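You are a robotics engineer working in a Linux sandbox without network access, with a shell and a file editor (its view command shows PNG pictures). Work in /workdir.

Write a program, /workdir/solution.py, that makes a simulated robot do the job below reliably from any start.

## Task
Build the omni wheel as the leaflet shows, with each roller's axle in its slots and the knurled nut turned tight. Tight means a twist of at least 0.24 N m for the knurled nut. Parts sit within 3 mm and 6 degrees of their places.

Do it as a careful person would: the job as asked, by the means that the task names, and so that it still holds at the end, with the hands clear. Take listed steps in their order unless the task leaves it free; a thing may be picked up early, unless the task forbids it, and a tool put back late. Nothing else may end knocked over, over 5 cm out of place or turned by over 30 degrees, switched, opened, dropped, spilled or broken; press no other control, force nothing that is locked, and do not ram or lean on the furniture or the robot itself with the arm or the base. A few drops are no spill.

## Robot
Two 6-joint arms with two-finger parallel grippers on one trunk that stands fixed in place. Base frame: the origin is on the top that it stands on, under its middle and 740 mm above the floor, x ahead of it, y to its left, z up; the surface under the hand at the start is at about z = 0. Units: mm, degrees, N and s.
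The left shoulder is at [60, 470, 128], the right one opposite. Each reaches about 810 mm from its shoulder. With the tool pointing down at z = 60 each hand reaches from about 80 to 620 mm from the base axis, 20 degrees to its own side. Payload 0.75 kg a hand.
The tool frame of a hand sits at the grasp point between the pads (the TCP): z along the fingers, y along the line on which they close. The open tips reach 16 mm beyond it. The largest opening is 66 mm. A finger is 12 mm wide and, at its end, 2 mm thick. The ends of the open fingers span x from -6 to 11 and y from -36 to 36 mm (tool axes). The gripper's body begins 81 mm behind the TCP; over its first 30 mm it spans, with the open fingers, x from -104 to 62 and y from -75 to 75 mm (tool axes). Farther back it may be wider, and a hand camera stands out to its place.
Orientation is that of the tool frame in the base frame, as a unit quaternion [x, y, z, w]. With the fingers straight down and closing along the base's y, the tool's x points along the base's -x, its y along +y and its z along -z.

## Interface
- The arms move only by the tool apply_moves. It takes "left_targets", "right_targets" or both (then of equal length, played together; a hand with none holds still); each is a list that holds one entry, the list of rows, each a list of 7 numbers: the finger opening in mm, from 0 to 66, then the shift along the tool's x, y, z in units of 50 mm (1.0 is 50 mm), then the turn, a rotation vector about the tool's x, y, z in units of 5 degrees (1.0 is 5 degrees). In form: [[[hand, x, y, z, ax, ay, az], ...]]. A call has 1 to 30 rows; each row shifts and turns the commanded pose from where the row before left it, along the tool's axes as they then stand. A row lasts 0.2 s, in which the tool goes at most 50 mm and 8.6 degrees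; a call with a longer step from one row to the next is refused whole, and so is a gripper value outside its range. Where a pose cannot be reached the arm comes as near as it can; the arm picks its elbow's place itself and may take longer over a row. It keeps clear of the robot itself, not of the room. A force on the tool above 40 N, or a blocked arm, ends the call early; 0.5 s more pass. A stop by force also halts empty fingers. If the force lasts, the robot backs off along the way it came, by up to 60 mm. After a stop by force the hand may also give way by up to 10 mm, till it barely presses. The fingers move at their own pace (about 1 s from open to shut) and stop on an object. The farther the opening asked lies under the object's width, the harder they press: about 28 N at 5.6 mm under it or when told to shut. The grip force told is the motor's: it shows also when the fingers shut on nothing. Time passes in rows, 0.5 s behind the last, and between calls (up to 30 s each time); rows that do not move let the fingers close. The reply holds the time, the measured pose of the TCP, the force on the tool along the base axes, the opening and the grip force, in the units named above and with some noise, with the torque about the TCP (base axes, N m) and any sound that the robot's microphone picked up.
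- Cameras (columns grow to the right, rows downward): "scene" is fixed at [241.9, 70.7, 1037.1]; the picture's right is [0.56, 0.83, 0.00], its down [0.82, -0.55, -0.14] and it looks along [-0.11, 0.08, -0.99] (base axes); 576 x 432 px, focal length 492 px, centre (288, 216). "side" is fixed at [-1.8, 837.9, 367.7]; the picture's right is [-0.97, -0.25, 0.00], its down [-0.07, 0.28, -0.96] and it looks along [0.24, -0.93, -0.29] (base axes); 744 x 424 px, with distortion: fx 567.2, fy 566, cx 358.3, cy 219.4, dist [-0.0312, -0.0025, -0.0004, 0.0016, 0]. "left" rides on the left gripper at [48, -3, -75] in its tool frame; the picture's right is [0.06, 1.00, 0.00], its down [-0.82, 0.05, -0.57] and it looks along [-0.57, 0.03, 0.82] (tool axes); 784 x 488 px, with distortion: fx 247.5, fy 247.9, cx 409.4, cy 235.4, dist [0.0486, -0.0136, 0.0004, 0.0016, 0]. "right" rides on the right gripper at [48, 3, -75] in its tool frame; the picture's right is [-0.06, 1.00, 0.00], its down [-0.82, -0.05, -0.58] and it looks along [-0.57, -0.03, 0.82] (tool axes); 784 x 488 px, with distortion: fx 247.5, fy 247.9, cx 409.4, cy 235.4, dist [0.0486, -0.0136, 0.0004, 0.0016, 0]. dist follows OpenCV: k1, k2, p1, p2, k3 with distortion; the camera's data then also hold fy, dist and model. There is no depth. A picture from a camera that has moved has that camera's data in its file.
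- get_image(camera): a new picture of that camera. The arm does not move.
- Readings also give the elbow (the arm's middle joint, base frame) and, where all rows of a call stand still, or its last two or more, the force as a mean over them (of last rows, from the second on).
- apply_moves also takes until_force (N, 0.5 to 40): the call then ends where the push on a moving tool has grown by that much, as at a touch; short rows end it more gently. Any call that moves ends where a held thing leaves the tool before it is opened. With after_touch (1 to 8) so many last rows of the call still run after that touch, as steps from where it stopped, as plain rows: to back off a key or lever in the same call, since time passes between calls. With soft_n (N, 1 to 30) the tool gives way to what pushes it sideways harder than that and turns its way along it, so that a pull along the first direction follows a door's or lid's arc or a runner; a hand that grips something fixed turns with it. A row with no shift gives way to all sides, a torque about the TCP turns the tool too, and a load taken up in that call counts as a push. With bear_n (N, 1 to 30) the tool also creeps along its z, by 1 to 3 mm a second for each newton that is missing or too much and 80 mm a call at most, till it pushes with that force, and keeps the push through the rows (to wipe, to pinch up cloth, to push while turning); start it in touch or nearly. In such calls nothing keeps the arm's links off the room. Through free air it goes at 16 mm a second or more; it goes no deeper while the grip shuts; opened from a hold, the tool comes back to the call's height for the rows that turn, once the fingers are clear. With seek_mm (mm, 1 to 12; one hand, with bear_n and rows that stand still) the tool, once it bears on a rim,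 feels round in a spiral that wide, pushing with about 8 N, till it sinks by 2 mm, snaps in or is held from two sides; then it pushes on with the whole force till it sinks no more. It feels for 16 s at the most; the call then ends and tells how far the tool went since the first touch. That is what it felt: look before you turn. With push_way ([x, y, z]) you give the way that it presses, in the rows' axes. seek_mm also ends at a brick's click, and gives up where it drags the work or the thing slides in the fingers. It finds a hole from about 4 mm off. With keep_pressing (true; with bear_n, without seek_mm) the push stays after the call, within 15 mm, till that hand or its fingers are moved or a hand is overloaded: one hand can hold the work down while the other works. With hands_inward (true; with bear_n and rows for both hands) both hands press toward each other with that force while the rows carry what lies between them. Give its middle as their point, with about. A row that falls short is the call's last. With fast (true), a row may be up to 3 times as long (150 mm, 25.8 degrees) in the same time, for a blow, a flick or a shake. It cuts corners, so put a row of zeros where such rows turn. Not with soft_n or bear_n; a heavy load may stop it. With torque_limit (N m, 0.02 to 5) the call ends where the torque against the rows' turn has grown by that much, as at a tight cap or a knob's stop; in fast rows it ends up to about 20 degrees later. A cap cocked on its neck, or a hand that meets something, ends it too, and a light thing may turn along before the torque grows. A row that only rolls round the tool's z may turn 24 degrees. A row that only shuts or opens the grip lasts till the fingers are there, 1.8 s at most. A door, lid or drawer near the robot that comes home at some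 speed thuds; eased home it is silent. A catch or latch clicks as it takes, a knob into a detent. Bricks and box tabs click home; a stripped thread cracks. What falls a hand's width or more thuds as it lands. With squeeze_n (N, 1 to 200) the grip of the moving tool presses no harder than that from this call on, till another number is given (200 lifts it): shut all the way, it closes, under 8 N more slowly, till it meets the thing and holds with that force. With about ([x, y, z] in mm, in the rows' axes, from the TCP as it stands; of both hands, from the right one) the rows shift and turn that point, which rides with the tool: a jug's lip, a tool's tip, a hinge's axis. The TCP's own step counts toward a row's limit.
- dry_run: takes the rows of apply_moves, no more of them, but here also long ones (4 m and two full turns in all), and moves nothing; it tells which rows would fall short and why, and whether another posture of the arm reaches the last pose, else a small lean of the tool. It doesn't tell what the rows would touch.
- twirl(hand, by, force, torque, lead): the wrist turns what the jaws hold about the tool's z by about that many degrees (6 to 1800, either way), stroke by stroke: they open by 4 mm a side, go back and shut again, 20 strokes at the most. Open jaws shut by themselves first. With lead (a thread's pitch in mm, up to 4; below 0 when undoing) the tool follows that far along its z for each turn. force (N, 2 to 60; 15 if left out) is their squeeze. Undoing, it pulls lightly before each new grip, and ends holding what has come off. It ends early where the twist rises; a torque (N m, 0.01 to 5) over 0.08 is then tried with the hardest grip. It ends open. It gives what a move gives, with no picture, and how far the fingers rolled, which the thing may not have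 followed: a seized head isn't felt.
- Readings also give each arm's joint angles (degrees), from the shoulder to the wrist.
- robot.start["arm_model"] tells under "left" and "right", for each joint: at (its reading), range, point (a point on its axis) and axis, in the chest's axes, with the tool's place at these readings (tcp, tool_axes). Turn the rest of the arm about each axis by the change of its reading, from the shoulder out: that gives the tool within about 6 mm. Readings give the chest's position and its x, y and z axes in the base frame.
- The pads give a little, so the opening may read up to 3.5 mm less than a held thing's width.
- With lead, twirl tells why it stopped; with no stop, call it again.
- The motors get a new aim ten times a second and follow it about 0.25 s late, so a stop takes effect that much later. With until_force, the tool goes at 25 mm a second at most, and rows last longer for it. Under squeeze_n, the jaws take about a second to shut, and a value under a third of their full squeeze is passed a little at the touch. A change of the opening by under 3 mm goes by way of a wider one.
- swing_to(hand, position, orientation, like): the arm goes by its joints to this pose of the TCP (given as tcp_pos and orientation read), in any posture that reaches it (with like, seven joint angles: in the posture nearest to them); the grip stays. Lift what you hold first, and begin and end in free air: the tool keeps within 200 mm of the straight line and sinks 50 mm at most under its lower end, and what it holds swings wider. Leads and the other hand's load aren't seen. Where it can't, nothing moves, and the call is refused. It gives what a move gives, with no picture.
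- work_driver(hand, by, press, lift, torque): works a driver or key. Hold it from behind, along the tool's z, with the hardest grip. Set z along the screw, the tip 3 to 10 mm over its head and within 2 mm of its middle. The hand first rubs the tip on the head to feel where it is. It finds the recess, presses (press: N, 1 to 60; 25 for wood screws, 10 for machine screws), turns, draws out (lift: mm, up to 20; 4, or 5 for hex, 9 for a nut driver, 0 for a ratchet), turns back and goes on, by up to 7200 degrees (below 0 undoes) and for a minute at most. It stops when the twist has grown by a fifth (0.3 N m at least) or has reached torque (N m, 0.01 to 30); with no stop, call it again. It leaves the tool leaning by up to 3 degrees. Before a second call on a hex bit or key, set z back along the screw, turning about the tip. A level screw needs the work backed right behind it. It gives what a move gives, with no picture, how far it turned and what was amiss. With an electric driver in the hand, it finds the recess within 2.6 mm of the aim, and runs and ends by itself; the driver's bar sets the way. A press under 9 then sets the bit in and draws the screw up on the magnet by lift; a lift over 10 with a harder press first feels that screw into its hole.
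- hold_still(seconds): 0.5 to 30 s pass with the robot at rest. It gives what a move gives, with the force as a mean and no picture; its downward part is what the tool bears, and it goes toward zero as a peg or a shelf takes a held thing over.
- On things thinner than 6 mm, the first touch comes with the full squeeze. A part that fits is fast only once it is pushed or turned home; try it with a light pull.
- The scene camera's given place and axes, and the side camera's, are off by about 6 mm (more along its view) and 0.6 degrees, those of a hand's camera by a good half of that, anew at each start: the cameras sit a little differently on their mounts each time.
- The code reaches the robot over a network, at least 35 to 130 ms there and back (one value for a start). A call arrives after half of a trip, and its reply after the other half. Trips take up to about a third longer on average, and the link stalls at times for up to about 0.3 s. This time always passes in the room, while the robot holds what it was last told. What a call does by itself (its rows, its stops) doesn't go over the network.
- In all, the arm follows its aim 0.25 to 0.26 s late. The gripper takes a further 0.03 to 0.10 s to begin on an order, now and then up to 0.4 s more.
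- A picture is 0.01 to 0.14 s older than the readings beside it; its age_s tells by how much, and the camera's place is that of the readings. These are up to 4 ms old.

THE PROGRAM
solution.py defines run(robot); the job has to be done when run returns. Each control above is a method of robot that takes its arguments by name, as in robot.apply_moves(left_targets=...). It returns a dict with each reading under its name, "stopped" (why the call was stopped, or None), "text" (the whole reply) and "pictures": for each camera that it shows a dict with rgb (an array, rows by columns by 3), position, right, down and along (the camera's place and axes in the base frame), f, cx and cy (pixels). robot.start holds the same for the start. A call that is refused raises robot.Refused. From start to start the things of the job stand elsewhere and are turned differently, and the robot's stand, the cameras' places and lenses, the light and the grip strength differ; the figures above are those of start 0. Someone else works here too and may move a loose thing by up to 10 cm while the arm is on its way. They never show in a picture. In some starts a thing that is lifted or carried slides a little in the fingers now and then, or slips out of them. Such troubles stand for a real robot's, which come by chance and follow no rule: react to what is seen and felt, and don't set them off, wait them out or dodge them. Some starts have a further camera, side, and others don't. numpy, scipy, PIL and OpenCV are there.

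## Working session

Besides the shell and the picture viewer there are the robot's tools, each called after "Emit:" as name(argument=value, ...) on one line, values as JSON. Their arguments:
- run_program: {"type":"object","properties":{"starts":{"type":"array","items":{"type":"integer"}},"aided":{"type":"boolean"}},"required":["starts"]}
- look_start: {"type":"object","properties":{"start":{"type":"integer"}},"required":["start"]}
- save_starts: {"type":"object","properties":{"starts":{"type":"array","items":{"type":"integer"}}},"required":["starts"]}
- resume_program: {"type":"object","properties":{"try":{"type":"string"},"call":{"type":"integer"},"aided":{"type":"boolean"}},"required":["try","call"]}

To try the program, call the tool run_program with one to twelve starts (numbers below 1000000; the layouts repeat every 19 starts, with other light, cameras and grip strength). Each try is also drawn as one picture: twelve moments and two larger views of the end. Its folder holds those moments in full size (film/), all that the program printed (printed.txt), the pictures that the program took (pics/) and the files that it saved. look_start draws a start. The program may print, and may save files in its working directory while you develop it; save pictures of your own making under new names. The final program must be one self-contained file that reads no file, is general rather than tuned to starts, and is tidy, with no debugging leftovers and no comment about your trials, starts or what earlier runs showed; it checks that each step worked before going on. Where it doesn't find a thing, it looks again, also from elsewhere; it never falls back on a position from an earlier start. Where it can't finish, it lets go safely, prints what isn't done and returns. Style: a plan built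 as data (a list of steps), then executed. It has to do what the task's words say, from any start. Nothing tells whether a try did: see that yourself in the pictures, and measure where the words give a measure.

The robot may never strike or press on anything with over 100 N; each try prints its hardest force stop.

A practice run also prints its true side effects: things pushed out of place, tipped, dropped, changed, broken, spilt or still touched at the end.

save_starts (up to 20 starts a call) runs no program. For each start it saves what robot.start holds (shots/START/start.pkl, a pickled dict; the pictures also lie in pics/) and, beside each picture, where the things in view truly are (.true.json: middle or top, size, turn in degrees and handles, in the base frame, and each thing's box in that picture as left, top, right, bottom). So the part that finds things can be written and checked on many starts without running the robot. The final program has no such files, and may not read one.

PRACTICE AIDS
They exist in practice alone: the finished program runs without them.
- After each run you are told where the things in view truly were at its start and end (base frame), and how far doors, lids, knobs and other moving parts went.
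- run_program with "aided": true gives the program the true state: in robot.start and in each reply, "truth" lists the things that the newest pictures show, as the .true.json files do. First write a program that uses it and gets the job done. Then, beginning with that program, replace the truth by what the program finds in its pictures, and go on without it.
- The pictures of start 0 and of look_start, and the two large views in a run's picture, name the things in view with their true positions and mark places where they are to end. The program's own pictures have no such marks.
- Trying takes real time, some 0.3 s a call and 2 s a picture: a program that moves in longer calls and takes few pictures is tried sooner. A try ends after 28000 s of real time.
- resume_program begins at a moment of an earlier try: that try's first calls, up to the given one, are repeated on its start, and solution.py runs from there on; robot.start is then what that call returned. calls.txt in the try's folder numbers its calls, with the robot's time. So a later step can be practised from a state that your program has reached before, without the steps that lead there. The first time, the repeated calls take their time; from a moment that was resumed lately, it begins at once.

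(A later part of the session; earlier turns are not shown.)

```bash
cd /workdir; cat src/h_plan.py; cat src/g_job.py
```

```text
# ---------------------------------------------------------------------------- the plan

Step = namedtuple("Step", "name done action tries")

PLAN = [
    Step("free the hands", lambda job: not job.troubled, Job.free_hands, 45),
    Step("find the parts", lambda job: job.surveyed, Job.survey, 40),
    Step("calibrate the arms", lambda job: job.calibrated, Job.calibrate, 5),
    Step("look the wheel over", lambda job: job.inspected, Job.inspect, 45),
    Step("give the lower hub room", Job.has_room, Job.move_hub, 9),
    *(Step("lay roller %d in its slots" % count, lambda job, count=count: len(job.seated) >= count, Job.add_roller, 12)
      for count in range(1, 7)),
    Step("check the rollers", lambda job: job.rollers_checked, Job.inspect, 8),
    Step("put on the upper hub", lambda job: job.covered, Job.add_upper_hub, 8),
    Step("start the nut", lambda job: job.nut_height, Job.start_nut, 14),
    Step("get the nut the right way up", Job.nut_is_threaded, Job.take_nut_off, 3),
    Step("run the nut down", lambda job: job.snug, Job.run_nut_down, 6),
    Step("tighten the nut", Job.is_tight, Job.tighten, 8),
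    Step("clear the hands", lambda job: all(map(job.is_parked, job.arms)), Job.clear_hands, 4),
]


def run(robot):
    """Always takes the first step that is not done, so whatever a setback has undone is done again."""
    job, tries = Job(robot), Counter()
    while step := next((step for step in PLAN if not step.done(job)), None):
        tries[step.name] += 1
        if tries[step.name] > step.tries:
            job.give_up()
            print("Not done: %s." % ", ".join(other.name for other in PLAN if other is step or not other.done(job)))
            return
        try:
            step.action(job)
        except (Setback, robot.Refused) as setback:
            print("Setback (%s): %s" % (step.name, setback))
            job.set_back()
    print("The wheel is built and its nut is tight.")
# ---------------------------------------------------------------------------- the job

# Views of the lower hub that tell the joints' offsets apart: roll, height, shift along the tool's x and y.
CALIBRATION_VIEWS = [(90, 140, 0, -90), (90, 140, 0, 40), (0, 150, 0, 90),
                     (0, 150, 0, -90), (-90, 140, 0, 0), (0, 80, 0, 0)]
SLOT_OPENING, NUT_OPENING, NUT_GRIP = 33.0, 56.0, 26.0
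STROKE, STROKE_PRESS, SNUG_TWIST = 150.0, 10.0, 0.15
# Twists beyond the wrist's own friction, in N m, with a margin over the 0.24 asked for; the roll that is free for them.
FULL_TWIST, ENOUGH_TWIST, TWIST_ROOM, LAST_ROLL = 0.39, 0.31, 27.0, 164.0
HELPER_LEANS, HELPER_PRESS, HELPER_REACH = (54.0, 50.0), 20.0, 690.0


class Job(Bench):
    """The steps of the plan; each ends by checking what it has done."""

    def __init__(self, robot):
        super().__init__(robot)
        self.troubled = self.surveyed = self.calibrated = self.rollers_checked = self.snug = False
        self.cramped, self.strokes, self.stroke_press, self.twists = 0, 0, STROKE_PRESS, []

    # ------------------------------------------------------------------------ getting ready, also after a setback

    def set_back(self):
        self.troubled = True
        self.surveyed = self.inspected = self.rollers_checked = False

    def free_hands(self):
        """Lays down what a hand still holds and draws the hands up from the table."""
        for arm in self.arms:
            if arm.opening < arm.grip + 2:
                arm.load = None
            elif not arm.load:
                arm.let_go(8)
            self.draw_up(arm)
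        for arm in self.arms:
            if arm.load:
                self.see_load_if_visible(arm)
                self.overlook()
                self.lay_aside(arm, self.arms)
        self.troubled = False

    def give_up(self):
        """Leaves the hands empty and clear, as far as that can be done gently."""
        with suppress(Setback, self.robot.Refused):
            self.free_hands()
        for arm in self.arms:
            with suppress(Setback, self.robot.Refused):
                if arm.load:
                    self.put_down(arm, flat(arm.pose @ arm.held, arm.load.rest))
                self.park(arm)

    def survey(self):
        self.search(A_LOWER_HUB)
        self.surveyed = True

    def calibrate(self):
        """Learns how the cameras sit and how far the joints' readings are off."""
        for arm, roll in itertools.product(self.arms, (0, 70, -70, 140, -140)):
            if arm.mount_share < 0.92:
                self.travel(arm, from_polar(arm.side, (SIGN[arm.side] * 20, drawn_in(20), *PARKED[2:5], roll)))
                arm.calibrate_mount()
        if any(arm.mount_share < 0.75 for arm in self.arms):
            raise Setback("the fingers are not to be seen")
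        before, views, hub = self.hub, [], self.hub
        for arm in self.arms:
            arm.offsets = np.zeros(6)
            for view in CALIBRATION_VIEWS:
                try:
                    T = self.viewpoint(arm, hub, *view, room=25)
                except Setback:
                    continue
                self.travel(arm, T)
                fit = find_hub(arm.look(), LOWER_HUB, hub[:2, 3], 70)
                if fit and fit.good(60, 0.6):
                    views.append((arm, arm.q, inv(arm.pose) @ fit.pose))
                    hub = calibrate_joints(self.arms, views)
            if sum(view[0] is arm for view in views) < 4:
                raise Setback("the %s camera does not see the lower hub well" % arm.side)
        self.scene_error += hub[:3, 3] - before[:3, 3]
        self.search(A_LOWER_HUB)
        if apart(self.hub, hub) > 6:
            self.scene_error[:] = 0
            raise Setback("the lower hub is not where it was")
        self.calibrated = True

    def inspect(self):
        """Sees how far the wheel is built, from more sides while in doubt; takes off an upper hub that lies askew."""
        arm, doubtful = self.nearest(self.hub), set(range(6))
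        arm.grip = WIDE
        for roll in (0, 120, -120):
            self.travel(arm, self.viewpoint(arm, self.hub, roll, 105, -15))
            picture = arm.look()
            top = find_hub(picture, WHEEL, self.hub[:2, 3], 40, UPPER_SEAT)
            lies_on_top = bool(top) and top.pose[2, 3] > UPPER_SEAT / 2
            self.covered = lies_on_top and (is_seated_upper_hub(top.pose) or bool(self.nut_height))
            if self.covered:
                self.hub, self.seated, doubtful = top.pose, set(range(6)), set()
                self.see_nut(picture)
                self.notice(picture, self.hub[:2, 3], 100)
            elif not lies_on_top:
                doubtful = self.see_slots(picture, doubtful)
            if not doubtful:
                break
        if lies_on_top and not self.covered:
            self.take(arm, Part(AN_UPPER_HUB, top.pose))
            self.lay_aside(arm, self.arms)
            self.seated.clear()
            return
        self.parts += [Part(A_ROLLER, self.hub @ slot(k)) for k in doubtful
                       if all(apart(part.pose, self.hub @ slot(k)) > 18 for part in self.known(A_ROLLER))]
        self.inspected, self.rollers_checked = True, len(self.seated) == 6

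    def see_slots(self, picture, slots):
        """Checks these slots of the open hub; returns those that are neither empty nor hold a seated roller."""
        fit = find_hub(picture, A_LOWER_HUB.shape, self.hub[:2, 3], 40)
        if not fit:
            raise Setback("the lower hub is not where it was")
        self.hub, self.nut_height = fit.pose, None
        seats = {k: like(fit.pose, self.hub) @ slot(k) for k in slots}
        empty = {k for k in slots if is_empty(picture, seats[k])}
        self.seated = (self.seated | {k for k in slots if is_seated_roller(picture, seats[k])}) - empty
        self.notice(picture, self.hub[:2, 3], 100)
        return slots - empty - self.seated

    # ------------------------------------------------------------------------ the lower hub

    def seats(self, arm, hub, held, obstacles, spare=0.0):
        """For each open slot that the arm can lay a roller into, held so: the roller's pose in the hub's frame."""
        seats = {}
        for k, turn in itertools.product(set(range(6)) - self.seated, (0, 180)):
            tool = hub @ slot(k) @ pose(rz(turn)) @ inv(held)
            if (tilt(tool) < 12 and abs(wrap(heading(held), 180)) < 10 and lowest_tip(tool, SLOT_OPENING) > 0.5
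                    and all(reaches(arm.side, T, spare) and clearance(T, SLOT_OPENING, obstacles) > spare - 0.5
                            for T in (tool, shift(z=25) @ tool, shift(z=55) @ tool))):
                seats.setdefault(k, []).append((abs(inverse(arm.side, tool)[5]), turn))
        return {k: slot(k) @ pose(rz(min(turns)[1])) for k, turns in seats.items()}

    def open_slots(self, arm, hub, spare=0.0):
        return set(self.seats(arm, hub, inv(A_ROLLER.holds[0].tool), self.obstacles(A_LOWER_HUB, A_ROLLER), spare))

    def over_axis(self, arm, hub, roll, tip):
        """The upright tool on the wheel's axis with its fingertips at this height."""
        return from_polar(arm.side, (*to_polar(arm.side, hub)[:2], tip + TIP, 0, 0, roll))

    def workers(self, hub, spare=0.0):
        """The arms that can turn their hand freely over the wheel's axis, nearest first."""
        fixtures = self.fixtures()
        return [arm for arm in sorted(self.arms, key=lambda arm: to_polar(arm.side, hub)[1])
                if all(reaches(arm.side, T, spare) and clearance(T, NUT_OPENING, fixtures) > 5 + spare
                       for roll in range(-150, 151, 30) for tip in (40, 85)
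                       for T in [self.over_axis(arm, hub, roll, tip)])]

    def suits(self, hub, spare=0.0):
        """Whether the rest of the wheel can be built with the lower hub at this pose."""
        if any(to_polar(arm.side, hub)[1] > HELPER_REACH - 10 * spare for arm in self.arms):
            return False
        workers = self.workers(hub, spare)
        return (bool(workers) and all(self.nearest(part.pose) in workers for part in self.known(AN_UPPER_HUB))
                and len(self.seated.union(*(self.open_slots(arm, hub, spare) for arm in self.arms))) == 6)

    def has_room(self):
        return self.covered or self.hub is not None and self.cramped < 2 and self.suits(self.hub)

    def rollers_at_hub(self):
        return [part for part in self.known(A_ROLLER) if apart(part.pose, self.hub) < HUB_RADIUS + 10]

    def move_hub(self):
        """Carries the lower hub by its bolt to the nearest place that suits, away from rollers caught at it."""
        arm, hub, self.cramped = self.nearest(self.hub), self.hub, 0
        others = self.obstacles(A_LOWER_HUB, A_ROLLER)
        others = others[others[:, 2] - others[:, 3] < 50]
        rollers = self.known(A_ROLLER) + 9 * self.rollers_at_hub()

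        def cost(T):
            return apart(T, hub) + 40 * sum(apart(T, part.pose) < HUB_RADIUS + 30 for part in rollers)

        sites = [pose(rz(heading(hub) + turn), place) for turn in (0, 20, -20)
                 for place in floor_grid(hub[:2, 3], 180, 0, 10).reshape(-1, 3)]
        site = next((T for T in sorted(sites, key=cost)
                     if (np.linalg.norm(others[:, :2] - T[:2, 3], axis=1) - others[:, 3]).min() > HUB_RADIUS + 20
                     and reaches(arm.side, self.over_axis(arm, T, 0, 85)) and self.suits(T, 3)), None)
        if site is None:
            raise Setback("there is no better place for the lower hub")
        for part in self.known(A_ROLLER):
            if apart(site, part.pose) < HUB_RADIUS + 30:
                taker = self.nearest(part.pose)
                self.take(taker, part)
                self.lay_aside(taker, self.arms, placed(A_LOWER_HUB.balls, site))
                return
        self.inspected = False
        self.take(arm, self.known(A_LOWER_HUB)[0], 32)
        self.put_down(arm, like(site, arm.pose @ arm.held), 32)

    def see_hub(self, arm):
        """Fits the part in the hand and the lower hub, which must be about where it was."""
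        picture = arm.look()
        self.see_load(arm, picture)
        self.hub = self.fit_hub(picture, self.seated)

    def fit_hub(self, picture, filled):
        """The pose of the lower hub, with rollers in these slots, as the picture shows it."""
        shape, doubt = with_rollers(LOWER_HUB, filled), (3, 3, 1, 0.5, 0.5, 3)
        fit = fit_near(picture, shape, self.hub, doubt, 5)
        if not fit.good(40, 0.6) and (rough := find_hub(picture, A_LOWER_HUB.shape, self.hub[:2, 3], 30)):
            fit = fit_near(picture, shape, flat(like(rough.pose, self.hub)), doubt, 3)
        if not fit.good(40, 0.6):
            raise Setback("the lower hub is not where it was")
        return fit.pose

    # ------------------------------------------------------------------------ the rollers

    def add_roller(self):
        """Lays a roller into its slots; one that sits askew in the fingers is laid aside to be gripped anew."""
        fitters = [arm for arm in self.arms if self.open_slots(arm, self.hub)]
        self.cramped += bool(self.rollers_at_hub())
        arm, self.cramped = self.fetch(A_ROLLER, fitters), 0

        def above(height):
            return shift(z=height) @ self.hub @ seats[k] @ inv(arm.held)

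        for _ in range(5):
            seats = self.seats(arm, self.hub, arm.held, self.obstacles())
            if not seats:
                self.lay_aside(arm, fitters)
                return
            k = max(seats, key=lambda k: to_polar(arm.partner.side, self.hub @ seats[k])[1])
            self.travel(arm, above(55))
            self.see_hub(arm)
            if norm(arm.miss(above(55))) > 9 or turn_between(arm.pose, above(55)) > 3:
                continue
            arm.lower(above, 30)
            self.see_hub(arm)
            if (k in self.seats(arm, self.hub, arm.held, self.obstacles(), -1) and turn_between(arm.pose, above(30)) < 5
                    and arm.descend(above, (24, 19, 15, 11, 7.5, 3.5, 0.3), 15)):
                break
            arm.back_off(25, max(arm.miss(above(55))[2] - 25, 1))
            self.see_load(arm, arm.look())
        else:
            raise Setback("the roller's axle does not go into its slots")
        arm.let_go(SLOT_OPENING - arm.opening)
        arm.back_off(25, 35)
        picture = arm.look()
        self.hub = hub = self.fit_hub(picture, self.seated | {k})
        if not is_seated_roller(picture, hub @ slot(k)):
            raise Setback("the roller's axle is not seen to be in its slots")
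        self.seated.add(k)

    # ------------------------------------------------------------------------ the upper hub

    def add_upper_hub(self):
        """Lowers the upper hub over the bolt with its gaps over the rollers."""
        workers = self.workers(self.hub)
        arm = self.fetch(AN_UPPER_HUB, workers)
        if tilt(arm.held) > 5:
            self.lay_aside(arm, workers)
            return
        seat = min((pose(rz(60 * k), (0, 0, UPPER_SEAT)) for k in range(6)),
                   key=lambda T: abs(abs(inverse(arm.side, self.hub @ T @ inv(arm.held))[5]) - 90))

        def above(height):
            return shift(z=height) @ self.hub @ seat @ inv(arm.held)

        obstacles = self.obstacles()
        for _ in range(4):
            self.travel(arm, max((above(58) @ shift(y=aside) for aside in (95, -95)),
                                 key=lambda T: (reaches(arm.side, T), clearance(T, arm.grip, obstacles, arm.load) > 10,
                                                -to_polar(arm.side, T)[1])))
            self.see_hub(arm)
            self.travel(arm, above(62))
            arm.lower(above, 50)
            self.see_load(arm, arm.look())
            if arm.descend(above, (45, 41, 37, 33, 29, 24, 17, 11, 7, 3, -0.3), 33, 1.0):
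                break
            arm.back_off(25, max(UPPER_SEAT + 35 - (arm.pose @ arm.held)[2, 3], 1))
        else:
            self.seated.clear()
            raise Setback("the upper hub does not go down between the rollers")
        arm.let_go(14)
        arm.back_off(25, 35)
        top = find_hub(arm.look(), WHEEL, self.hub[:2, 3], 20, UPPER_SEAT)
        if not (top and is_seated_upper_hub(top.pose)):
            raise Setback("the upper hub is not seated")
        self.hub, self.covered = top.pose, True

    # ------------------------------------------------------------------------ the nut

    def see_wheel(self, picture):
        """Fits the covered wheel, which may have turned a little with the nut."""
        top = self.hub @ shift(z=UPPER_SEAT)
        guess = best_guess(picture, WHEEL, top, [top @ pose(rz(turn)) for turn in range(-30, 30, 3)])
        fit = fit_near(picture, WHEEL, guess, (3, 3, 2, 0.5, 0.5, 5), 5)
        if not (fit.good(50, 0.55) and is_seated_upper_hub(fit.pose, 4.5)):
            raise Setback("the wheel is not where it was")
        self.hub = fit.pose
        picture.camera = shift(z=UPPER_SEAT - fit.pose[2, 3]) @ picture.camera

    def see_nut(self, picture):
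        """Measures how high the nut sits on the bolt."""
        fit = max((fit_shape(picture, NUT, self.hub @ shift(z=z), (2, 2, 4, 1, 1, 0.01), (6, 4, 3, 2))
                   for z in np.linspace(NUT_SEAT, BOLT_TOP, 3)), key=lambda fit: fit.count)
        on_bolt = fit.good(25, 0.5) and apart(fit.pose, self.hub) < 2.5
        self.nut_height = fit.pose[2, 3] if on_bolt else None
        if not on_bolt or self.nut_height > NUT_SEAT + 2:
            self.snug, self.twists = False, []

    def see_wheel_and_nut(self, arm):
        picture = arm.look()
        free = picture.hidden.copy()
        picture.hide(NUT, self.hub @ shift(z=self.nut_height), 6)
        self.see_wheel(picture)
        picture.hidden = free
        self.see_nut(picture)
        if not self.nut_height:
            raise Setback("the nut is not on the bolt")

    def start_nut(self):
        """Sets the nut on the bolt's end and gives it its first stroke."""
        workers = self.workers(self.hub) or [self.nearest(self.hub)]
        arm, self.strokes = self.fetch(A_NUT, workers), 0

        def above(height):
            return self.over_axis(arm, self.hub, -STROKE, BOLT_TOP + height - TIP) @ shift(*-arm.held[:3, 3])

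        def sits_straight():
            return tilt(arm.held) < 4 and norm(arm.held[:2, 3]) < 4.5

        def look():
            picture = arm.look()
            self.see_load(arm, picture)
            self.see_wheel(picture)

        for _ in range(5):
            if not sits_straight():
                self.lay_aside(arm, workers)
                return
            self.travel(arm, above(38))
            look()
            arm.lower(above, 19)
            look()
            if sits_straight() and (arm.descend(above, (14, 10, 6.5, 3.5, -0.5), 3.5, 1.1)
                                    or arm.miss(above(0))[2] > -2):
                break
            arm.back_off(20, 1)
        else:
            raise Setback("the nut does not get onto the bolt")
        arm.load, self.nut_height = None, BOLT_TOP
        self.stroke(arm)

    def nut_is_threaded(self):
        """A nut that is upside down slides along the bolt, farther than its strokes would take it."""
        return self.nut_height and self.nut_height > BOLT_TOP - 4.5 - 1.5 * self.strokes

    def take_nut_off(self):
        """Lays the nut on the table, to be turned over from there."""
        arm = self.nut_turner()
        self.around_nut(arm, 0)
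        self.grip_nut(arm, NUT_GRIP)
        arm.load, arm.held = A_NUT, squared(inv(arm.pose) @ self.hub @ shift(z=self.nut_height), A_NUT)
        self.nut_height = None
        arm.back_off(25, 25)
        self.see_load(arm, arm.look())
        nut = self.lay_aside(arm, self.arms)
        nut.pose = nut.pose @ NUT_TURNED_OVER

    def stroke(self, arm):
        """Turns the gripped nut with a light push till the wrist or the nut stops; tells whether the nut did."""
        self.strokes += 1
        arm.press(self.stroke_press)
        stopped = arm.turn(STROKE - arm.roll, torque_limit=SNUG_TWIST)
        arm.press(0)
        arm.set_grip(NUT_OPENING)
        self.see_wheel_and_nut(arm)
        return stopped

    def around_nut(self, arm, roll, back=0.0):
        """Brings the open fingers round the nut at this roll, clear of the upper hub."""
        def above(height):
            return self.over_axis(arm, self.hub, roll, max(NUT_SEAT + 6, self.nut_height + 3) + height) @ shift(-back)

        if apart(arm.pose, self.hub) < 7 and arm.pose[2, 3] < 72:
            arm.turn(roll - arm.roll)
        else:
            for hand in self.arms:
                self.draw_up(hand)
            arm.grip = WIDE
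            self.travel(arm, above(45))
            arm.grip = NUT_OPENING
        for _ in range(5):
            self.see_wheel_and_nut(arm)
            x, y, z = arm.miss(above(0))
            if math.hypot(x, y) < 1.8 and -3.5 < z < 1.2 and tilt(arm.pose) < 3:
                return
            if z > -30:
                arm.glide(above(32), 8)
            arm.lower(above, 18)
            arm.descend(above, (12, 8, 4.5, 2), 12, 6)
        raise Setback("the fingers do not get round the nut")

    def grip_nut(self, arm, grip):
        if not arm.set_grip(grip, 2 * NUT_RADIUS):
            raise Setback("the fingers did not close on the nut")

    def nut_turner(self):
        return next(iter(self.workers(self.hub)), self.nearest(self.hub))

    def run_nut_down(self):
        """Strokes till the nut meets the upper hub; one that jams before that is turned back first."""
        arm, heights = self.nut_turner(), []
        while len(heights) < 4 or heights[-4] - heights[-1] > 1.5:
            self.around_nut(arm, -STROKE)
            self.grip_nut(arm, NUT_GRIP)
            stopped = self.stroke(arm)
            heights.append(self.nut_height)
            if self.nut_height < NUT_SEAT + 1.5 and (stopped or len(heights) > 1 and heights[-2] - heights[-1] < 0.4):
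                self.snug = True
                return
            if stopped:
                self.around_nut(arm, STROKE)
                self.grip_nut(arm, NUT_GRIP)
                arm.turn(-STROKE)
                arm.set_grip(NUT_OPENING)
        self.stroke_press += 3
        raise Setback("the nut does not go down")

    def is_tight(self):
        """The first rounds go for the full twist; if the fingers keep slipping short of it, less will do."""
        return max(self.twists, default=0) >= (FULL_TWIST if len(self.twists) < 3 else ENOUGH_TWIST)

    def tighten(self):
        """One hand holds the wheel down by a spoke while the other twists the nut, in small steps."""
        arm = self.nut_turner()
        facing = wrap(to_polar(arm.side, self.hub)[0] - to_polar(arm.partner.side, self.hub)[0])
        self.around_nut(arm, max(facing - TWIST_ROOM - 4, -LAST_ROLL), 2)
        arm.turn(4, 1.0)
        friction, twist = max(arm.twist, 0.03), 0.0
        self.grip_nut(arm, 0)
        with self.holding_down(arm.partner):
            for _ in range(round((min(facing + TWIST_ROOM, LAST_ROLL) - arm.roll) / 2.5)):
                arm.turn(2.5, 1.0, rest=3)
                if arm.grips(2 * NUT_RADIUS) and lowest_tip(arm.pose, arm.opening) > NUT_SEAT + 2:
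                    twist = max(twist, arm.twist - friction)
                if twist >= FULL_TWIST:
                    break
            arm.press(0)
            arm.set_grip(NUT_OPENING)
        self.twists.append(twist)
        self.see_wheel_and_nut(arm)

    @contextmanager
    def holding_down(self, arm):
        """The shut fingers lean in from their shoulder's side and press on the nearest spoke."""
        place = min((carry(self.hub @ pose(rz(30 + 60 * k)), (51, 0, UPPER_SEAT + 8)) for k in range(6)),
                    key=lambda place: norm(place - shoulder(arm.side)))
        back = (shoulder(arm.side) - place) * [1, 1, 0]
        back, start = back / norm(back), max(140, norm(back) - 480)
        obstacles = self.obstacles(A_LOWER_HUB)
        lean = max(HELPER_LEANS, key=lambda lean: min(
            clearance(forward(arm.side, arm.leaning(place, lean) + arm.offsets), 0, obstacles), 8))
        way = [arm.leaning(place + start * back + 110 * UP, 0), arm.leaning(place + 60 * back + 80 * UP, lean),
               arm.leaning(place + 22 * UP, lean)]
        arm.grip = 0.0
        self.move(arm, forward(arm.side, way[0] + arm.offsets))
        try:
            for q in way[1:]:
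                arm.sweep(q)
            for height in (12, 5, -1, -4):
                arm.creep(np.linspace(arm.q, arm.leaning(place + height * UP, lean), 5)[1:])
            arm.press(HELPER_PRESS)
            if abs(carry(arm.pose, FINGERTIP)[2] - place[2]) > 5:
                raise Setback("the helping hand has missed the spoke")
            yield
        finally:
            for q in way[::-1]:
                arm.sweep(q)
            arm.grip = WIDE

    def clear_hands(self):
        for arm in self.arms:
            self.draw_up(arm)
            self.park(arm)


def is_empty(picture, seat):
    """Whether the place of a roller is in view and lighter than one."""
    seen, light = picture.at(carry(seat, floor_grid((0, 0), 10, 0)[2:-2]), "light")
    return seen.mean() >= 0.25 and light[seen].mean() > 0.365


def is_seated_roller(picture, seat):
    """Whether a roller lies in line with its slots, and neither end of its axle on their rim."""
    fit = fit_shape(picture, ROLLER, seat, (2, 2, 3, 0.01, 4, 4), (5, 4, 3, 2))
    x, y, z, _, pitch, yaw = to_six(inv(seat) @ fit.pose)
    return (fit.good(15, 0.5) and abs(x) < 2.5 and abs(y) < 2.2 and abs(yaw) < 4
            and z > -3.5 and z + 20 * abs(math.radians(pitch)) < 2.8)


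def is_seated_upper_hub(T, slack=2.0):
    return abs(T[2, 3] - UPPER_SEAT - 0.5) < slack and tilt(T) < slack + 0.5
```

```bash
cd /workdir; cat runs/040_start122/printed.txt; echo; cut -c1-170 runs/040_start122/trace.txt | head -120
```

```text
The wheel is built and its nut is tight.
t=826 calls=536 cpu=45

  0     0 survey
  0     0   search lower hub
  0     0         resume
  2     3         move left to (249.5 250.4 250.0 h180.0 t0.0) miss [ 1.1  3.1 -5.3] roll -49
  3     6         move left to (270.0 470.0 250.0 h180.0 t0.0) miss [ 4.  -0.7 -4.6] roll -0
  3     6         resume
  5    10         move right to (233.2 -237.4 250.0 h-179.9 t0.0) miss [ 1.8 -2.7 -5.3] roll 53
  6    13         move right to (270.0 -470.0 250.0 h180.0 t0.0) miss [ 3.6  0.3 -5. ] roll -0
  7    13           fit blue fit((230.5 -61.6 0.0 h1.5 t0.0),118,0.75)
  7    13           fit orange fit((227.1 -266.0 0.0 h3.3 t0.0),158,0.98)
  7    13         notice [holder@(77.2 196.3 0.0 h3.6 t0.0) upper hub@(227.1 -266.0 0.0 h3.3 t0.0) roller@(214.3 262.2 11.5 h98.7 t0.0) roller@(65.8 -23.6 11.5 h86.6 t0.0
  7    13       overlook leaflet (358.0 -70.0 0.0 h1.5 t0.0) bin [368. 378.]
  7    13 calibrate
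  8    18     move left to (294.9 384.5 250.0 h160.0 t0.0) miss [ 1.3  0.2 -0. ] roll 0
  9    18     calibrate_mount left 0.72 [ 41.9  -2.6 -68.2 -28.6 -26.5  83.2]
 10    22     move left to (294.9 384.5 250.0 h90.0 t0.0) miss [ 0.6 -0.6 -0.2] roll 70
 11    22     calibrate_mount left 1.00 [ 42.6  -1.9 -70.7 -28.7 -26.4  83.4]
 12    26     move left to (270.0 470.0 250.0 h180.0 t0.0) miss [ 4.5 -0.3 -4.9] roll -0
 13    28     move right to (294.9 -384.5 250.0 h-160.0 t0.0) miss [1.7 0.5 1.2] roll -0
 14    28     calibrate_mount right 0.85 [ 49.2   7.4 -72.3 -26.7 -28.5  90.4]
 15    32     move right to (294.9 -384.5 250.0 h130.0 t0.0) miss [-0.  -0.6  0.8] roll 70
 16    32     calibrate_mount right 0.95 [ 49.2   7.5 -72.3 -26.7 -28.5  90.4]
 17    36     move right to (270.0 -470.0 250.0 h180.0 t0.0) miss [ 4.3  0.5 -4.5] roll 0
 18    42     move left to (203.0 24.1 140.0 h17.8 t0.0) miss [-1.  -3.1  2.1] roll 90
 19    42     fit blue fit((255.6 -40.3 -2.3 h7.5 t2.3),419,0.90)
 20    44     move left to (249.7 -33.8 140.0 h20.6 t0.0) miss [ 2.2 -1.5  3.3] roll 91
 21    44     fit blue fit((252.3 -57.9 -0.2 h7.5 t0.6),455,0.86)
 22    49     move left to (319.1 10.0 150.0 h109.6 t0.0) miss [0.9 1.2 2.9] roll 10
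 23    49     fit blue fit((248.4 -58.1 -0.7 h1.6 t0.4),275,0.92)
 24    52     move left to (147.8 -50.1 150.0 h109.4 t0.0) miss [ 1.  -1.  -4.3] roll -10
 25    52     fit blue fit((246.8 -58.0 -0.5 h1.1 t0.7),294,0.86)
 26    56     move left to (240.7 -39.4 140.0 h-160.5 t0.0) miss [-1.6  1.5  4.5] roll -90
 27    56     fit blue fit((247.4 -57.3 -0.2 h1.5 t1.1),487,0.81)
 28    61     move left to (240.9 -39.1 80.0 h109.6 t0.0) miss [ 0.6 -0.2  4.6] roll 0
 29    61     fit blue fit((248.1 -58.1 -0.0 h1.5 t0.4),472,0.89)
 31    69     move left to (270.0 470.0 250.0 h180.0 t0.0) miss [ 3.9  0.2 -2.9] roll 0
 32    73     move right to (210.6 -140.0 140.0 h155.5 t0.0) miss [-1.5 -2.4  0.9] roll 90
 33    73     fit blue fit((242.6 -64.6 -3.6 h3.0 t1.8),422,0.87)
 34    76     move right to (265.9 -21.3 140.0 h155.4 t0.0) miss [-0.3 -2.5  3. ] roll 90
 35    76     fit blue fit((249.4 -58.2 -0.8 h1.6 t0.1),447,0.86)
 36    80     move right to (165.6 -21.2 150.0 h-114.5 t0.0) miss [-1.1 -0.5 -1.7] roll 11
 37    80     fit blue fit((247.8 -58.6 -0.5 h1.6 t0.3),368,0.88)
 38    84     move right to (329.7 -95.8 150.0 h-114.5 t0.0) miss [2.6 0.5 3.5] roll -12
 39    84     fit blue fit((248.0 -57.8 0.3 h1.6 t0.6),377,0.91)
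 40    88     move right to (248.5 -58.2 140.0 h-24.6 t0.0) miss [-1.4  1.2 -1.7] roll -90
 41    88     fit blue fit((248.5 -57.7 0.2 h1.7 t1.1),459,0.81)
 42    93     move right to (256.8 -40.0 80.0 h-114.6 t0.0) miss [ 1.2 -0.5  1.8] roll 0
 43    93     fit blue fit((248.4 -58.2 0.0 h1.6 t0.7),580,0.86)
 43    93   search lower hub
 44    98         move right to (270.0 -470.0 250.0 h180.0 t0.0) miss [ 4.9 -0.2 -4.8] roll 0
 45    98           fit blue fit((248.5 -58.2 0.0 h1.6 t0.0),120,0.77)
 45    98           fit orange fit((245.2 -262.5 0.0 h3.4 t0.0),157,0.98)
 45    98         notice [holder@(95.3 199.7 0.0 h3.6 t0.0) upper hub@(245.2 -262.5 0.0 h3.4 t0.0) roller@(232.3 265.7 11.5 h98.7 t0.0) roller@(83.8 -20.2 11.5 h86.6 t0.0
 45    98       overlook leaflet (376.0 -68.0 0.0 h1.5 t0.0) bin [386. 382.]
 45    98   = [-0.  -0.1  0.2  0.8 -2.2 -6. ] [-0.1 -0.3  0.2  0.1 -1.4  1.2] scene [18.1  3.4  0. ]
 45    98 inspect
 46   106     move right to (254.8 -44.6 105.0 h-114.6 t0.0) miss [ 2.4 -0.3  1.1] roll 0
 47   106     fit blue fit((248.4 -58.1 -0.3 h1.6 t0.8),330,0.81)
 47   106     seat False [-0.4 -1.1 -1.7  0.  -4.8  0. ] 8 0.14
 47   106     seat False [ 0.4  2.7 -1.3  0.   1.1  0.2] 8 0.16
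 47   106     seat False [0. 0. 0. 0. 0. 0.] 0 0.00
 47   106     seat False [0. 0. 0. 0. 0. 0.] 0 0.00
 47   106     seat True [ 0.1  1.3  0.9 -0.  -2.2 -1. ] 25 0.50
 47   106     seat False [-0.1  0.8 -0.1 -0.  -2.9 -0.5] 12 0.17
 47   106       fit blue fit((248.5 -58.1 -0.3 h1.6 t0.8),331,0.82)
 47   106     notice [lower hub@(248.5 -58.1 0.0 h1.6 t0.0)]
 47   106   = set() False None
 47   106 add_roller
 50   106   TEXT right hand would fall short: row 1 (row 1: the arm would meet the robot's body; short by 5.0 mm and 4.0 degrees; no clear posture reaches the last pose f
 52   106   take left roller@(219.8 175.8 11.5 h137.6 t0.0)
 52   106     approach left roller@(219.8 175.8 11.5 h137.6 t0.0)
 53   114         move right to (270.0 -470.0 250.0 h180.0 t0.0) miss [ 5.5 -0.  -4.8] roll 0
 54   117         move left to (222.0 173.8 87.5 h137.6 t0.0) miss [1.5 0.  1.5] roll -19
 55   117         notice [roller@(220.4 173.9 11.5 h137.0 t0.0) roller@(232.8 262.9 11.5 h-79.0 t0.0)]
 55   117       = [roller@(220.4 173.9 11.5 h137.0 t0.0) hold(0.0,(222.6 171.9 19.5 h137.0 t0.0),37,23)]
 56   120       lower h38.0 miss [ 0.4 -0.5 -0.2  0.3 -1.   0.1] F[ 1.2 -1.1  3.8]
 57   122         nudge h31.0 miss [ 0.6 -0.4  0.5  0.3 -1.   0.1] F[ 0.8 -0.8  4.7]
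 58   123         nudge h25.0 miss [ 0.6  0.4  0.6  0.5 -1.3  0.1] F[ 0.5 -1.3  4.4]
 59   124         nudge h20.0 miss [-0.5  0.2 -0.3  0.5 -1.3  0.1] F[ 0.3 -1.1  3.2]
 60   126         nudge h13.0 miss [-0.6 -0.  -0.1  0.6 -1.3  0. ] F[ 0.8 -0.8  4.4]
 61   127         nudge h6.0 miss [-0.6  0.1 -0.1  0.5 -1.1 -0. ] F[ 0.9 -1.1  3.5]
 62   128         nudge h0.0 miss [ 0.4  0.2 -0.2  0.5 -1.1  0.1] F[ 1.8 -0.8  3.6]
 62   128       descend ok
 63   130       set_grip 15.5 -> 21.2
 66   134       see_load (2.5 -0.0 7.9 h0.1 t1.4) pitch -1.3
 67   137     move left to (275.3 -13.4 74.9 h151.7 t1.4) miss [1.8 0.8 3.6] roll -37
 68   137     see_load (2.5 -0.0 7.9 h0.1 t1.2) pitch -1.2
 68   137     fit blue fit((249.1 -58.2 -0.0 h1.7 t0.3),423,0.94)
 69   139     lower h30.0 miss [ 0.3  1.   1.6 -0.1 -0.3  0.1] F[ 0.6 -3.1  3.5]
 70   139     see_load (2.5 -0.0 7.9 h0.1 t1.1) pitch -1.1
 70   139     fit blue fit((248.9 -57.7 0.1 h1.6 t0.3),435,0.92)
 71   141       nudge h24.0 miss [-0.2  1.   0.3 -0.1 -0.4  0.1] F[ 1.2 -2.5  2.6]
 72   142       nudge h19.0 miss [ 0.5 -0.   0.4 -0.1 -0.4  0.1] F[ 0.9 -2.3  3.6]
 73   143       nudge h15.0 miss [ 0.5 -0.2  0.  -0.1 -0.3  0.1] F[ 1.2 -2.3  3.3]
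 74   144       nudge h11.0 miss [ 0.1 -0.4  0.3 -0.1 -0.3  0.1] F[ 0.1 -1.6  3.5]
 75   145       nudge h7.5 miss [-0.3 -0.6  0.1 -0.1 -0.3  0.1] F[ 0.9 -1.9  3.5]
 76   146       nudge h3.5 miss [ 0.1 -0.5 -0.5 -0.  -0.4  0.1] F[ 0.9 -2.5  3.3]
 77   147       nudge h0.3 miss [ 0.5 -0.1 -0.2 -0.1 -0.4  0.1] F[ 0.2 -2.3  4.5]
 77   147     descend ok
 78   148     set_grip 33.0 -> 33.1
 81   152     fit blue fit((248.7 -57.8 -0.8 h1.7 t0.5),469,0.96)
 81   152     seat True [ 0.5 -0.1 -0.4  0.  -0.9 -0.3] 47 0.68
 81   152 add_roller
 84   152   TEXT right hand would fall short: row 1 (row 1: the arm would meet the robot's body; short by 6.0 mm and 1.0 degrees; no clear posture reaches the last pose f
 86   152   take left roller@(319.2 201.1 11.5 h46.5 t0.0)
 86   152     approach left roller@(319.2 201.1 11.5 h46.5 t0.0)
 87   158         move left to (321.2 203.2 87.5 h-133.5 t0.0) miss [ 0.3  0.2 -3.2] roll -92
 88   158         notice [roller@(360.9 268.8 11.5 h15.7 t0.0) roller@(232.3 262.5 11.5 h99.2 t0.0) roller@(318.4 198.6 11.5 h46.1 t0.0)]
 88   158       = [roller@(318.4 198.6 11.5 h46.1 t0.0) hold(0.0,(320.4 200.8 19.5 h-133.9 t0.0),37,23)]
 89   162       lower h38.0 miss [ 0.3  0.6 -0.2  1.2  0.3 -0.5] F[ 0.9 -0.5  4. ]
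 90   163         nudge h31.0 miss [ 1.1  1.  -0.2  1.2  0.3 -0.4] F[ 1.7 -1.1  3.5]
 91   164         nudge h25.0 miss [ 1.   1.2 -0.3  1.2  0.3 -0.3] F[ 0.8 -1.5  3.7]
 92   166         nudge h20.0 miss [-0.2  0.4  1.   1.4  0.3  0. ] F[ 0.8 -0.4  3.9]
 93   167         nudge h13.0 miss [-0.2 -0.3 -0.8  1.4  0.3  0. ] F[ 0.5 -1.6  3.9]
 94   168         nudge h6.0 miss [-0.6 -0.7  1.   1.4  0.3 -0.1] F[-0.4 -1.5  3.8]
 95   170         nudge h0.0 miss [ 0.2 -0.4 -0.   1.5  0.3  0.1] F[ 1.4 -2.2  4.4]
 95   170       descend ok
 96   171       set_grip 15.5 -> 21.2
 99   175       see_load (2.0 0.0 8.2 h179.9 t1.4) pitch -0.0
101   183     move left to (219.8 -14.7 75.2 h31.6 t1.4) miss [-0.  -2.3  2.5] roll 77
```

View /workdir/runs/040_start122/film.png

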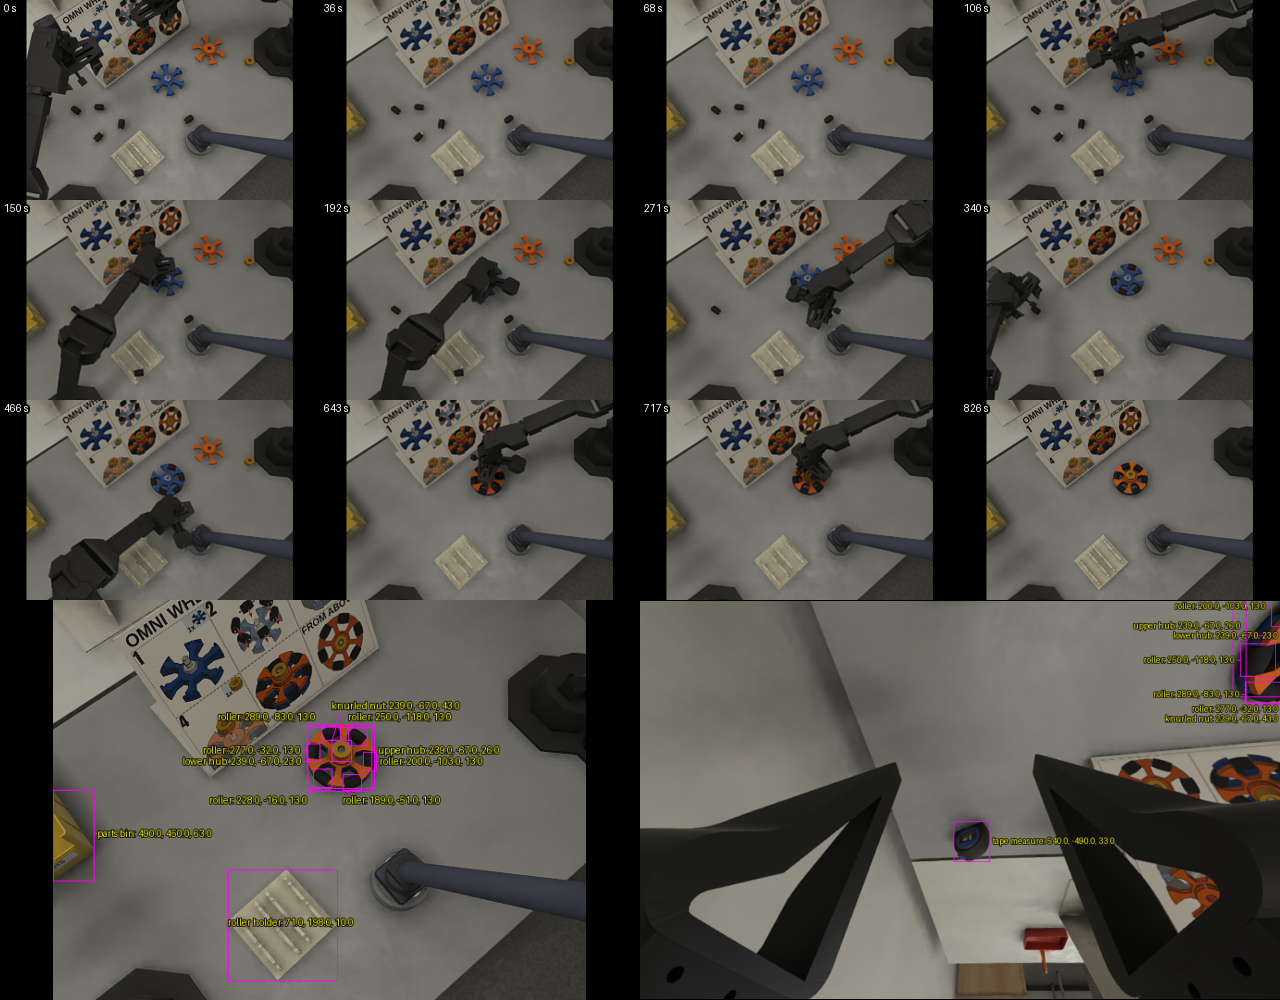

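```bash
cd /workdir; awk '$1>=335 && $1<=480' runs/040_start122/trace.txt | cut -c1-190 | grep -v "move \|seat " | head -120
```

```text
336   525     fit blue fit((248.7 -58.3 -0.3 h1.7 t0.8),298,0.74)
336   525       fit blue fit((248.7 -58.3 -0.3 h1.7 t0.8),294,0.72)
336   525     notice [lower hub@(248.7 -58.3 0.0 h1.7 t0.0)]
336   525   = {0, 1, 2, 3, 4, 5} False None
336   525 add_upper_hub
336   525   take right upper hub@(245.2 -262.5 0.0 h3.4 t0.0)
336   525     approach right upper hub@(245.2 -262.5 0.0 h3.4 t0.0)
338   530           fit orange fit((245.5 -260.4 1.0 h3.2 t0.5),451,0.95)
338   530         notice [upper hub@(245.7 -260.2 0.0 h3.2 t0.0)]
338   530       = [upper hub@(245.7 -260.2 0.0 h3.2 t0.0) hold(0.0,(247.4 -258.3 26.5 h-131.8 t0.0),60,44)]
339   533       lower h38.0 miss [ 1.3 -0.2 -2.9 -0.1 -1.9 -0.1] F[0.9 1.2 4.4]
340   535         nudge h31.0 miss [ 0.7  0.   0.1 -0.1 -2.  -0.3] F[1.6 1.2 4.1]
341   536         nudge h25.0 miss [ 0.1  0.8 -0.4 -0.1 -2.  -0.3] F[1.8 1.  4.9]
342   537         nudge h20.0 miss [-0.1  0.   1.1 -0.1 -2.3 -0.1] F[0.8 1.3 5.2]
343   538         nudge h13.0 miss [-0.5 -0.2 -1.3 -0.1 -2.4  0.1] F[1.8 1.2 4.9]
344   540         nudge h6.0 miss [ 0.  -0.4  0.6 -0.1 -2.4 -0. ] F[0.7 1.1 5.5]
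345   541         nudge h0.0 miss [-0.2  0.  -0.1 -0.1 -2.3  0. ] F[1.6 1.1 4.5]
345   541       descend ok
346   543       set_grip 36.5 -> 42.1
349   547       see_load (3.5 -0.1 24.7 h-135.0 t2.4) pitch 1.2
351   551     see_load (3.5 -0.1 24.7 h-135.1 t2.3) pitch 1.3
351   551     fit blue fit((248.6 -58.5 0.2 h1.6 t0.3),167,0.92)
353   555     lower h50.0 miss [ 0.4 -0.6 -1.7 -0.  -0.1 -0.1] F[1.6 1.8 3.7]
354   555     see_load (3.5 -0.1 24.7 h-135.0 t2.4) pitch 1.3
355   556       nudge h45.0 miss [ 0.7 -0.4  0.6  0.1 -0.  -0. ] F[1.  2.6 2.9]
356   557       nudge h41.0 miss [ 0.3  0.   0.6 -0.3 -0.3 -0.1] F[1.  3.3 3.8]
357   558       nudge h37.0 miss [ 0.2 -0.4 -0.7 -0.4 -0.3 -0.1] F[1.5 3.2 2.7]
358   560       nudge h33.0 miss [ 0.2 -0.4  0.4 -0.4 -0.3 -0.1] F[1.  2.5 3.4]
359   560       nudge h29.0 miss [ 0.   0.1 -0.2 -0.5 -0.3 -0.1] F[0.6 2.8 3.8]
360   562       nudge h24.0 miss [ 0.   0.  -0.2 -0.5 -0.3 -0. ] F[1.7 1.9 3. ]
361   563       nudge h17.0 miss [-0.  -0.4  0.4 -0.4 -0.3 -0. ] F[1.9 2.8 3.8]
362   564       nudge h11.0 miss [ 0.2  0.1 -0.8 -0.4 -0.3  0. ] F[0.8 2.1 2.6]
363   565       nudge h7.0 miss [ 0.1  0.4  0.6 -0.4 -0.3 -0. ] F[1.  2.6 3.2]
364   566       nudge h3.0 miss [ 0.1 -0.3 -0.6 -0.4 -0.3 -0. ] F[1.1 2.5 3.7]
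365   567       nudge h-0.3 miss [ 0.2  0.3 -1.2 -0.5 -0.3  0. ] F[0.6 2.3 9.7]
366   568       nudge h-0.3 miss [ 0.2  0.3 -1.1 -0.5 -0.3 -0. ] F[0.3 2.2 9.4]
366   568     descend ok
367   570     set_grip 56.1 -> 56.2
370   574     fit orange fit((248.7 -58.3 16.3 h1.8 t0.2),260,0.83)
370   574 start_nut
371   574   TEXT right hand would fall short: row 1 (row 1: the arm would meet the robot's body; short by 28.0 mm and 4.0 degrees; no clear posture reaches the last pose from here)
372   574   TEXT right hand would fall short: row 1 (row 1: the arm would meet the robot's body; short by 13.0 mm and 2.0 degrees; no clear posture reaches the last pose from here)
373   574   take right nut@(111.8 -349.2 0.0 h-0.0 t0.0)
373   574     approach right nut@(111.8 -349.2 0.0 h-0.0 t0.0)
374   574       TEXT right hand would fall short: row 1 (row 1: the arm would meet the robot's body; short by 28.0 mm and 4.0 degrees; no clear posture reaches the last pose from here)
375   574       TEXT right hand would fall short: row 1 (row 1: the arm would meet the robot's body; short by 13.0 mm and 2.0 degrees; no clear posture reaches the last pose from here)
378   579         notice [nut@(112.7 -346.9 0.0 h-0.1 t0.0)]
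379   579       TEXT right hand would fall short: row 1 (row 1: the arm would meet the robot's body; short by 33.0 mm and 20.0 degrees; no clear posture reaches the last pose from here)
380   579       TEXT right hand would fall short: row 1 (row 1: the arm would meet the robot's body; short by 28.0 mm and 11.0 degrees; no clear posture reaches the last pose from here)
381   579       TEXT right hand would fall short: row 1 (row 1: the arm would meet the robot's body; short by 17.0 mm and 3.0 degrees; no clear posture reaches the last pose from here; it do
382   579       = [nut@(112.7 -346.9 0.0 h-0.1 t0.0) hold(5.0,(117.0 -342.5 17.2 h-135.1 t30.0),50,34)]
383   581       lower h38.0 miss [ 0.6  0.5 -2.3 -0.7 -2.5 -0.2] F[1.3 1.3 3.8]
384   583         nudge h31.0 miss [ 0.6 -0.2  0.2 -0.6 -2.6 -0.1] F[2.2 0.6 3.8]
385   584         nudge h25.0 miss [ 0.1 -0.3 -0.5 -0.6 -2.5 -0.1] F[0.7 0.4 4.7]
386   585         nudge h20.0 miss [ 0.1 -0.2  0.7 -0.7 -2.6 -0.1] F[1.4 1.2 4.5]
387   587         nudge h13.0 miss [-0.5 -0.4 -0.3 -0.6 -2.6 -0.2] F[1.5 1.2 4.2]
388   588         nudge h6.0 miss [-0.1 -0.3 -0.1 -0.6 -2.6 -0.1] F[1.6 0.7 5.1]
389   589         nudge h0.0 miss [-0.1  0.   0.3 -0.6 -2.6 -0.1] F[2.4 1.1 4.9]
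389   589       descend ok
390   591       set_grip 26.5 -> 32.8
393   595       see_load (-4.5 -0.3 18.1 h-131.2 t27.5) pitch -19.3
393   595   lay_aside right [right left]
393   595     put_down right (200.0 -280.0 0.0 h-0.3 t0.0)
395   598         see_load (-4.5 -0.3 18.1 h-131.2 t27.5) pitch -19.4
396   601         lower h16.0 miss [ 1.  -1.1 -2.1  0.1 -1.2  0.1] F[1.9 1.  3.6]
397   603           nudge h9.0 miss [-0.4  0.5  0.5  0.2 -1.2 -0.1] F[2.6 1.  4.8]
398   604           nudge h4.0 miss [-0.2  0.2 -0.   0.3 -1.2 -0.1] F[0.9 2.  3.4]
399   605           nudge h0.0 miss [ 0.2 -0.2  0.   0.2 -1.1  0.1] F[2.3 1.3 3.2]
399   605         descend ok
400   606         set_grip 44.8 -> 44.6
402   610 start_nut
402   610   take right nut@(200.0 -280.0 0.0 h-0.3 t0.0)
402   610     approach right nut@(200.0 -280.0 0.0 h-0.3 t0.0)
404   613         notice [nut@(200.4 -280.3 0.0 h-0.0 t0.0)]
404   613       = [nut@(200.4 -280.3 0.0 h-0.0 t0.0) hold(0.0,(200.7 -280.0 19.0 h-135.0 t0.0),50,34)]
405   616       lower h38.0 miss [-0.  -1.3 -3.4 -0.2 -1.8 -0.1] F[0.2 0.3 4.6]
406   617         nudge h31.0 miss [-0.1 -0.7 -0.8 -0.2 -1.8 -0.3] F[1.  1.1 5.4]
407   619         nudge h25.0 miss [ 0.9  0.1  0.5 -0.2 -1.8 -0.3] F[1.4 0.8 5.3]
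408   620         nudge h20.0 miss [ 0.1  0.3  0.2 -0.2 -1.7 -0.3] F[1.6 1.  5.3]
409   621         nudge h13.0 miss [-0.2  0.1 -0.  -0.2 -1.8 -0.3] F[0.7 1.  5.2]
410   623         nudge h6.0 miss [ 0.5 -0.2  0.1 -0.2 -1.7 -0.2] F[0.7 1.4 5.5]
411   624         nudge h0.0 miss [-0.5  0.4 -0.6 -0.2 -1.8 -0.4] F[1.6 1.1 5.6]
411   624       descend ok
412   626       set_grip 26.5 -> 32.8
415   630       see_load (0.8 -0.1 17.7 h-134.7 t1.5) pitch 0.9
417   636     see_load (0.7 -0.1 17.7 h-134.7 t1.2) pitch 0.7
417   636     fit orange fit((248.4 -58.0 16.4 h1.8 t0.4),200,0.83)
418   638     lower h19.0 miss [-1.4 -0.6 -1.6  0.1  0.5 -0.2] F[1.1 1.9 3.7]
419   638     see_load (0.7 -0.1 17.7 h-134.7 t1.0) pitch 0.5
419   638     fit orange fit((248.0 -58.1 16.6 h1.8 t0.3),216,0.84)
420   640       nudge h14.0 miss [ 0.2  0.4 -1.2  0.2  0.5 -0.2] F[1.6 2.2 3.1]
421   641       nudge h10.0 miss [ 0.1  0.5  0.7  0.2  0.5 -0.2] F[1.  2.7 3. ]
422   642       nudge h6.5 miss [ 0.4  0.5 -0.8  0.2  0.5 -0.2] F[0.7 3.2 4. ]
423   643       nudge h3.5 miss [ 0.3  0.6  0.9  0.1  0.4 -0.1] F[2.  2.6 3.5]
424   644       nudge h-0.5 miss [-0.3  0.4 -0.4  0.1  0.5 -0.2] F[1.5 2.  4.3]
424   644     descend ok
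424   644   stroke right
425   645       press right 10 F[ 2.1  6.  17.3] q[65.70 23.78 89.64 -0.20 67.78] aim[65.68 24.85 90.34 -0.21 67.68]
426   649       turn 300 stop False roll 149 twist 0.10 F[ 0.  -2.3 13. ] (247.6 -61.7 58.7 h96.2 t0.4) q[65.57 24.03 89.73 -0.31 68.16]
427   650       press right 0 F[ 3.1  6.7 -1.7] q[65.56 24.03 89.73 -0.22 68.15] aim[65.57 22.53 89.73 -0.31 68.06]
428   651       set_grip 56.0 -> 56.2
429   651       fit orange fit((247.6 -60.8 16.3 h1.2 t0.2),285,0.97)
429   651       see_nut 43.7 true [([242.0, -60.0, 52.0], -8.0, 0)]
429   651 run_nut_down
429   651   around_nut right -150.00
430   655       turn -299 stop False roll -150 twist 0.00 F[-1.6 -2.1 -2.6] (247.5 -62.9 59.4 h35.2 t0.6) q[65.56 23.93 89.76 -0.42 68.47]
431   655       fit orange fit((247.1 -60.4 16.6 h1.1 t0.5),278,0.93)
431   655       see_nut 43.5 true [([242.0, -60.0, 52.0], -8.0, 0)]
433   659       lower h18.0 miss [-1.6 -0.8 -2.4  0.2 -0.1 -0.3] F[1.5 2.2 4.6]
434   660         nudge h12.0 miss [-0.1 -0.5  0.4  0.3  0.2 -0.2] F[1.5 3.2 3.7]
435   661         nudge h8.0 miss [-0.5 -0.2 -0.2  0.3  0.3 -0.2] F[1.1 2.5 3.5]
436   662         nudge h4.5 miss [-0.  -0.3 -0.2  0.3  0.3 -0.2] F[1.3 1.8 3.6]
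437   663         nudge h2.0 miss [ 0.2 -0.4  0.2  0.3  0.2 -0.2] F[1.2 2.9 4.8]
437   663       descend ok
438   663       fit orange fit((247.1 -60.6 16.5 h1.2 t0.6),266,0.92)
438   663       see_nut 43.4 true [([242.0, -60.0, 52.0], -8.0, 0)]
439   665     set_grip 26.0 -> 32.0
439   665   stroke right
440   666       press right 10 F[ 2.3  4.  19.3] q[65.51 23.40 89.91 0.11 67.85] aim[65.53 24.66 90.79 0.11 67.51]
441   670       turn 300 stop False roll 149 twist 0.04 F[ 2.3  5.7 14.5] (247.5 -60.9 60.3 h96.0 t0.5) q[65.43 23.56 90.18 0.17 67.42]
```

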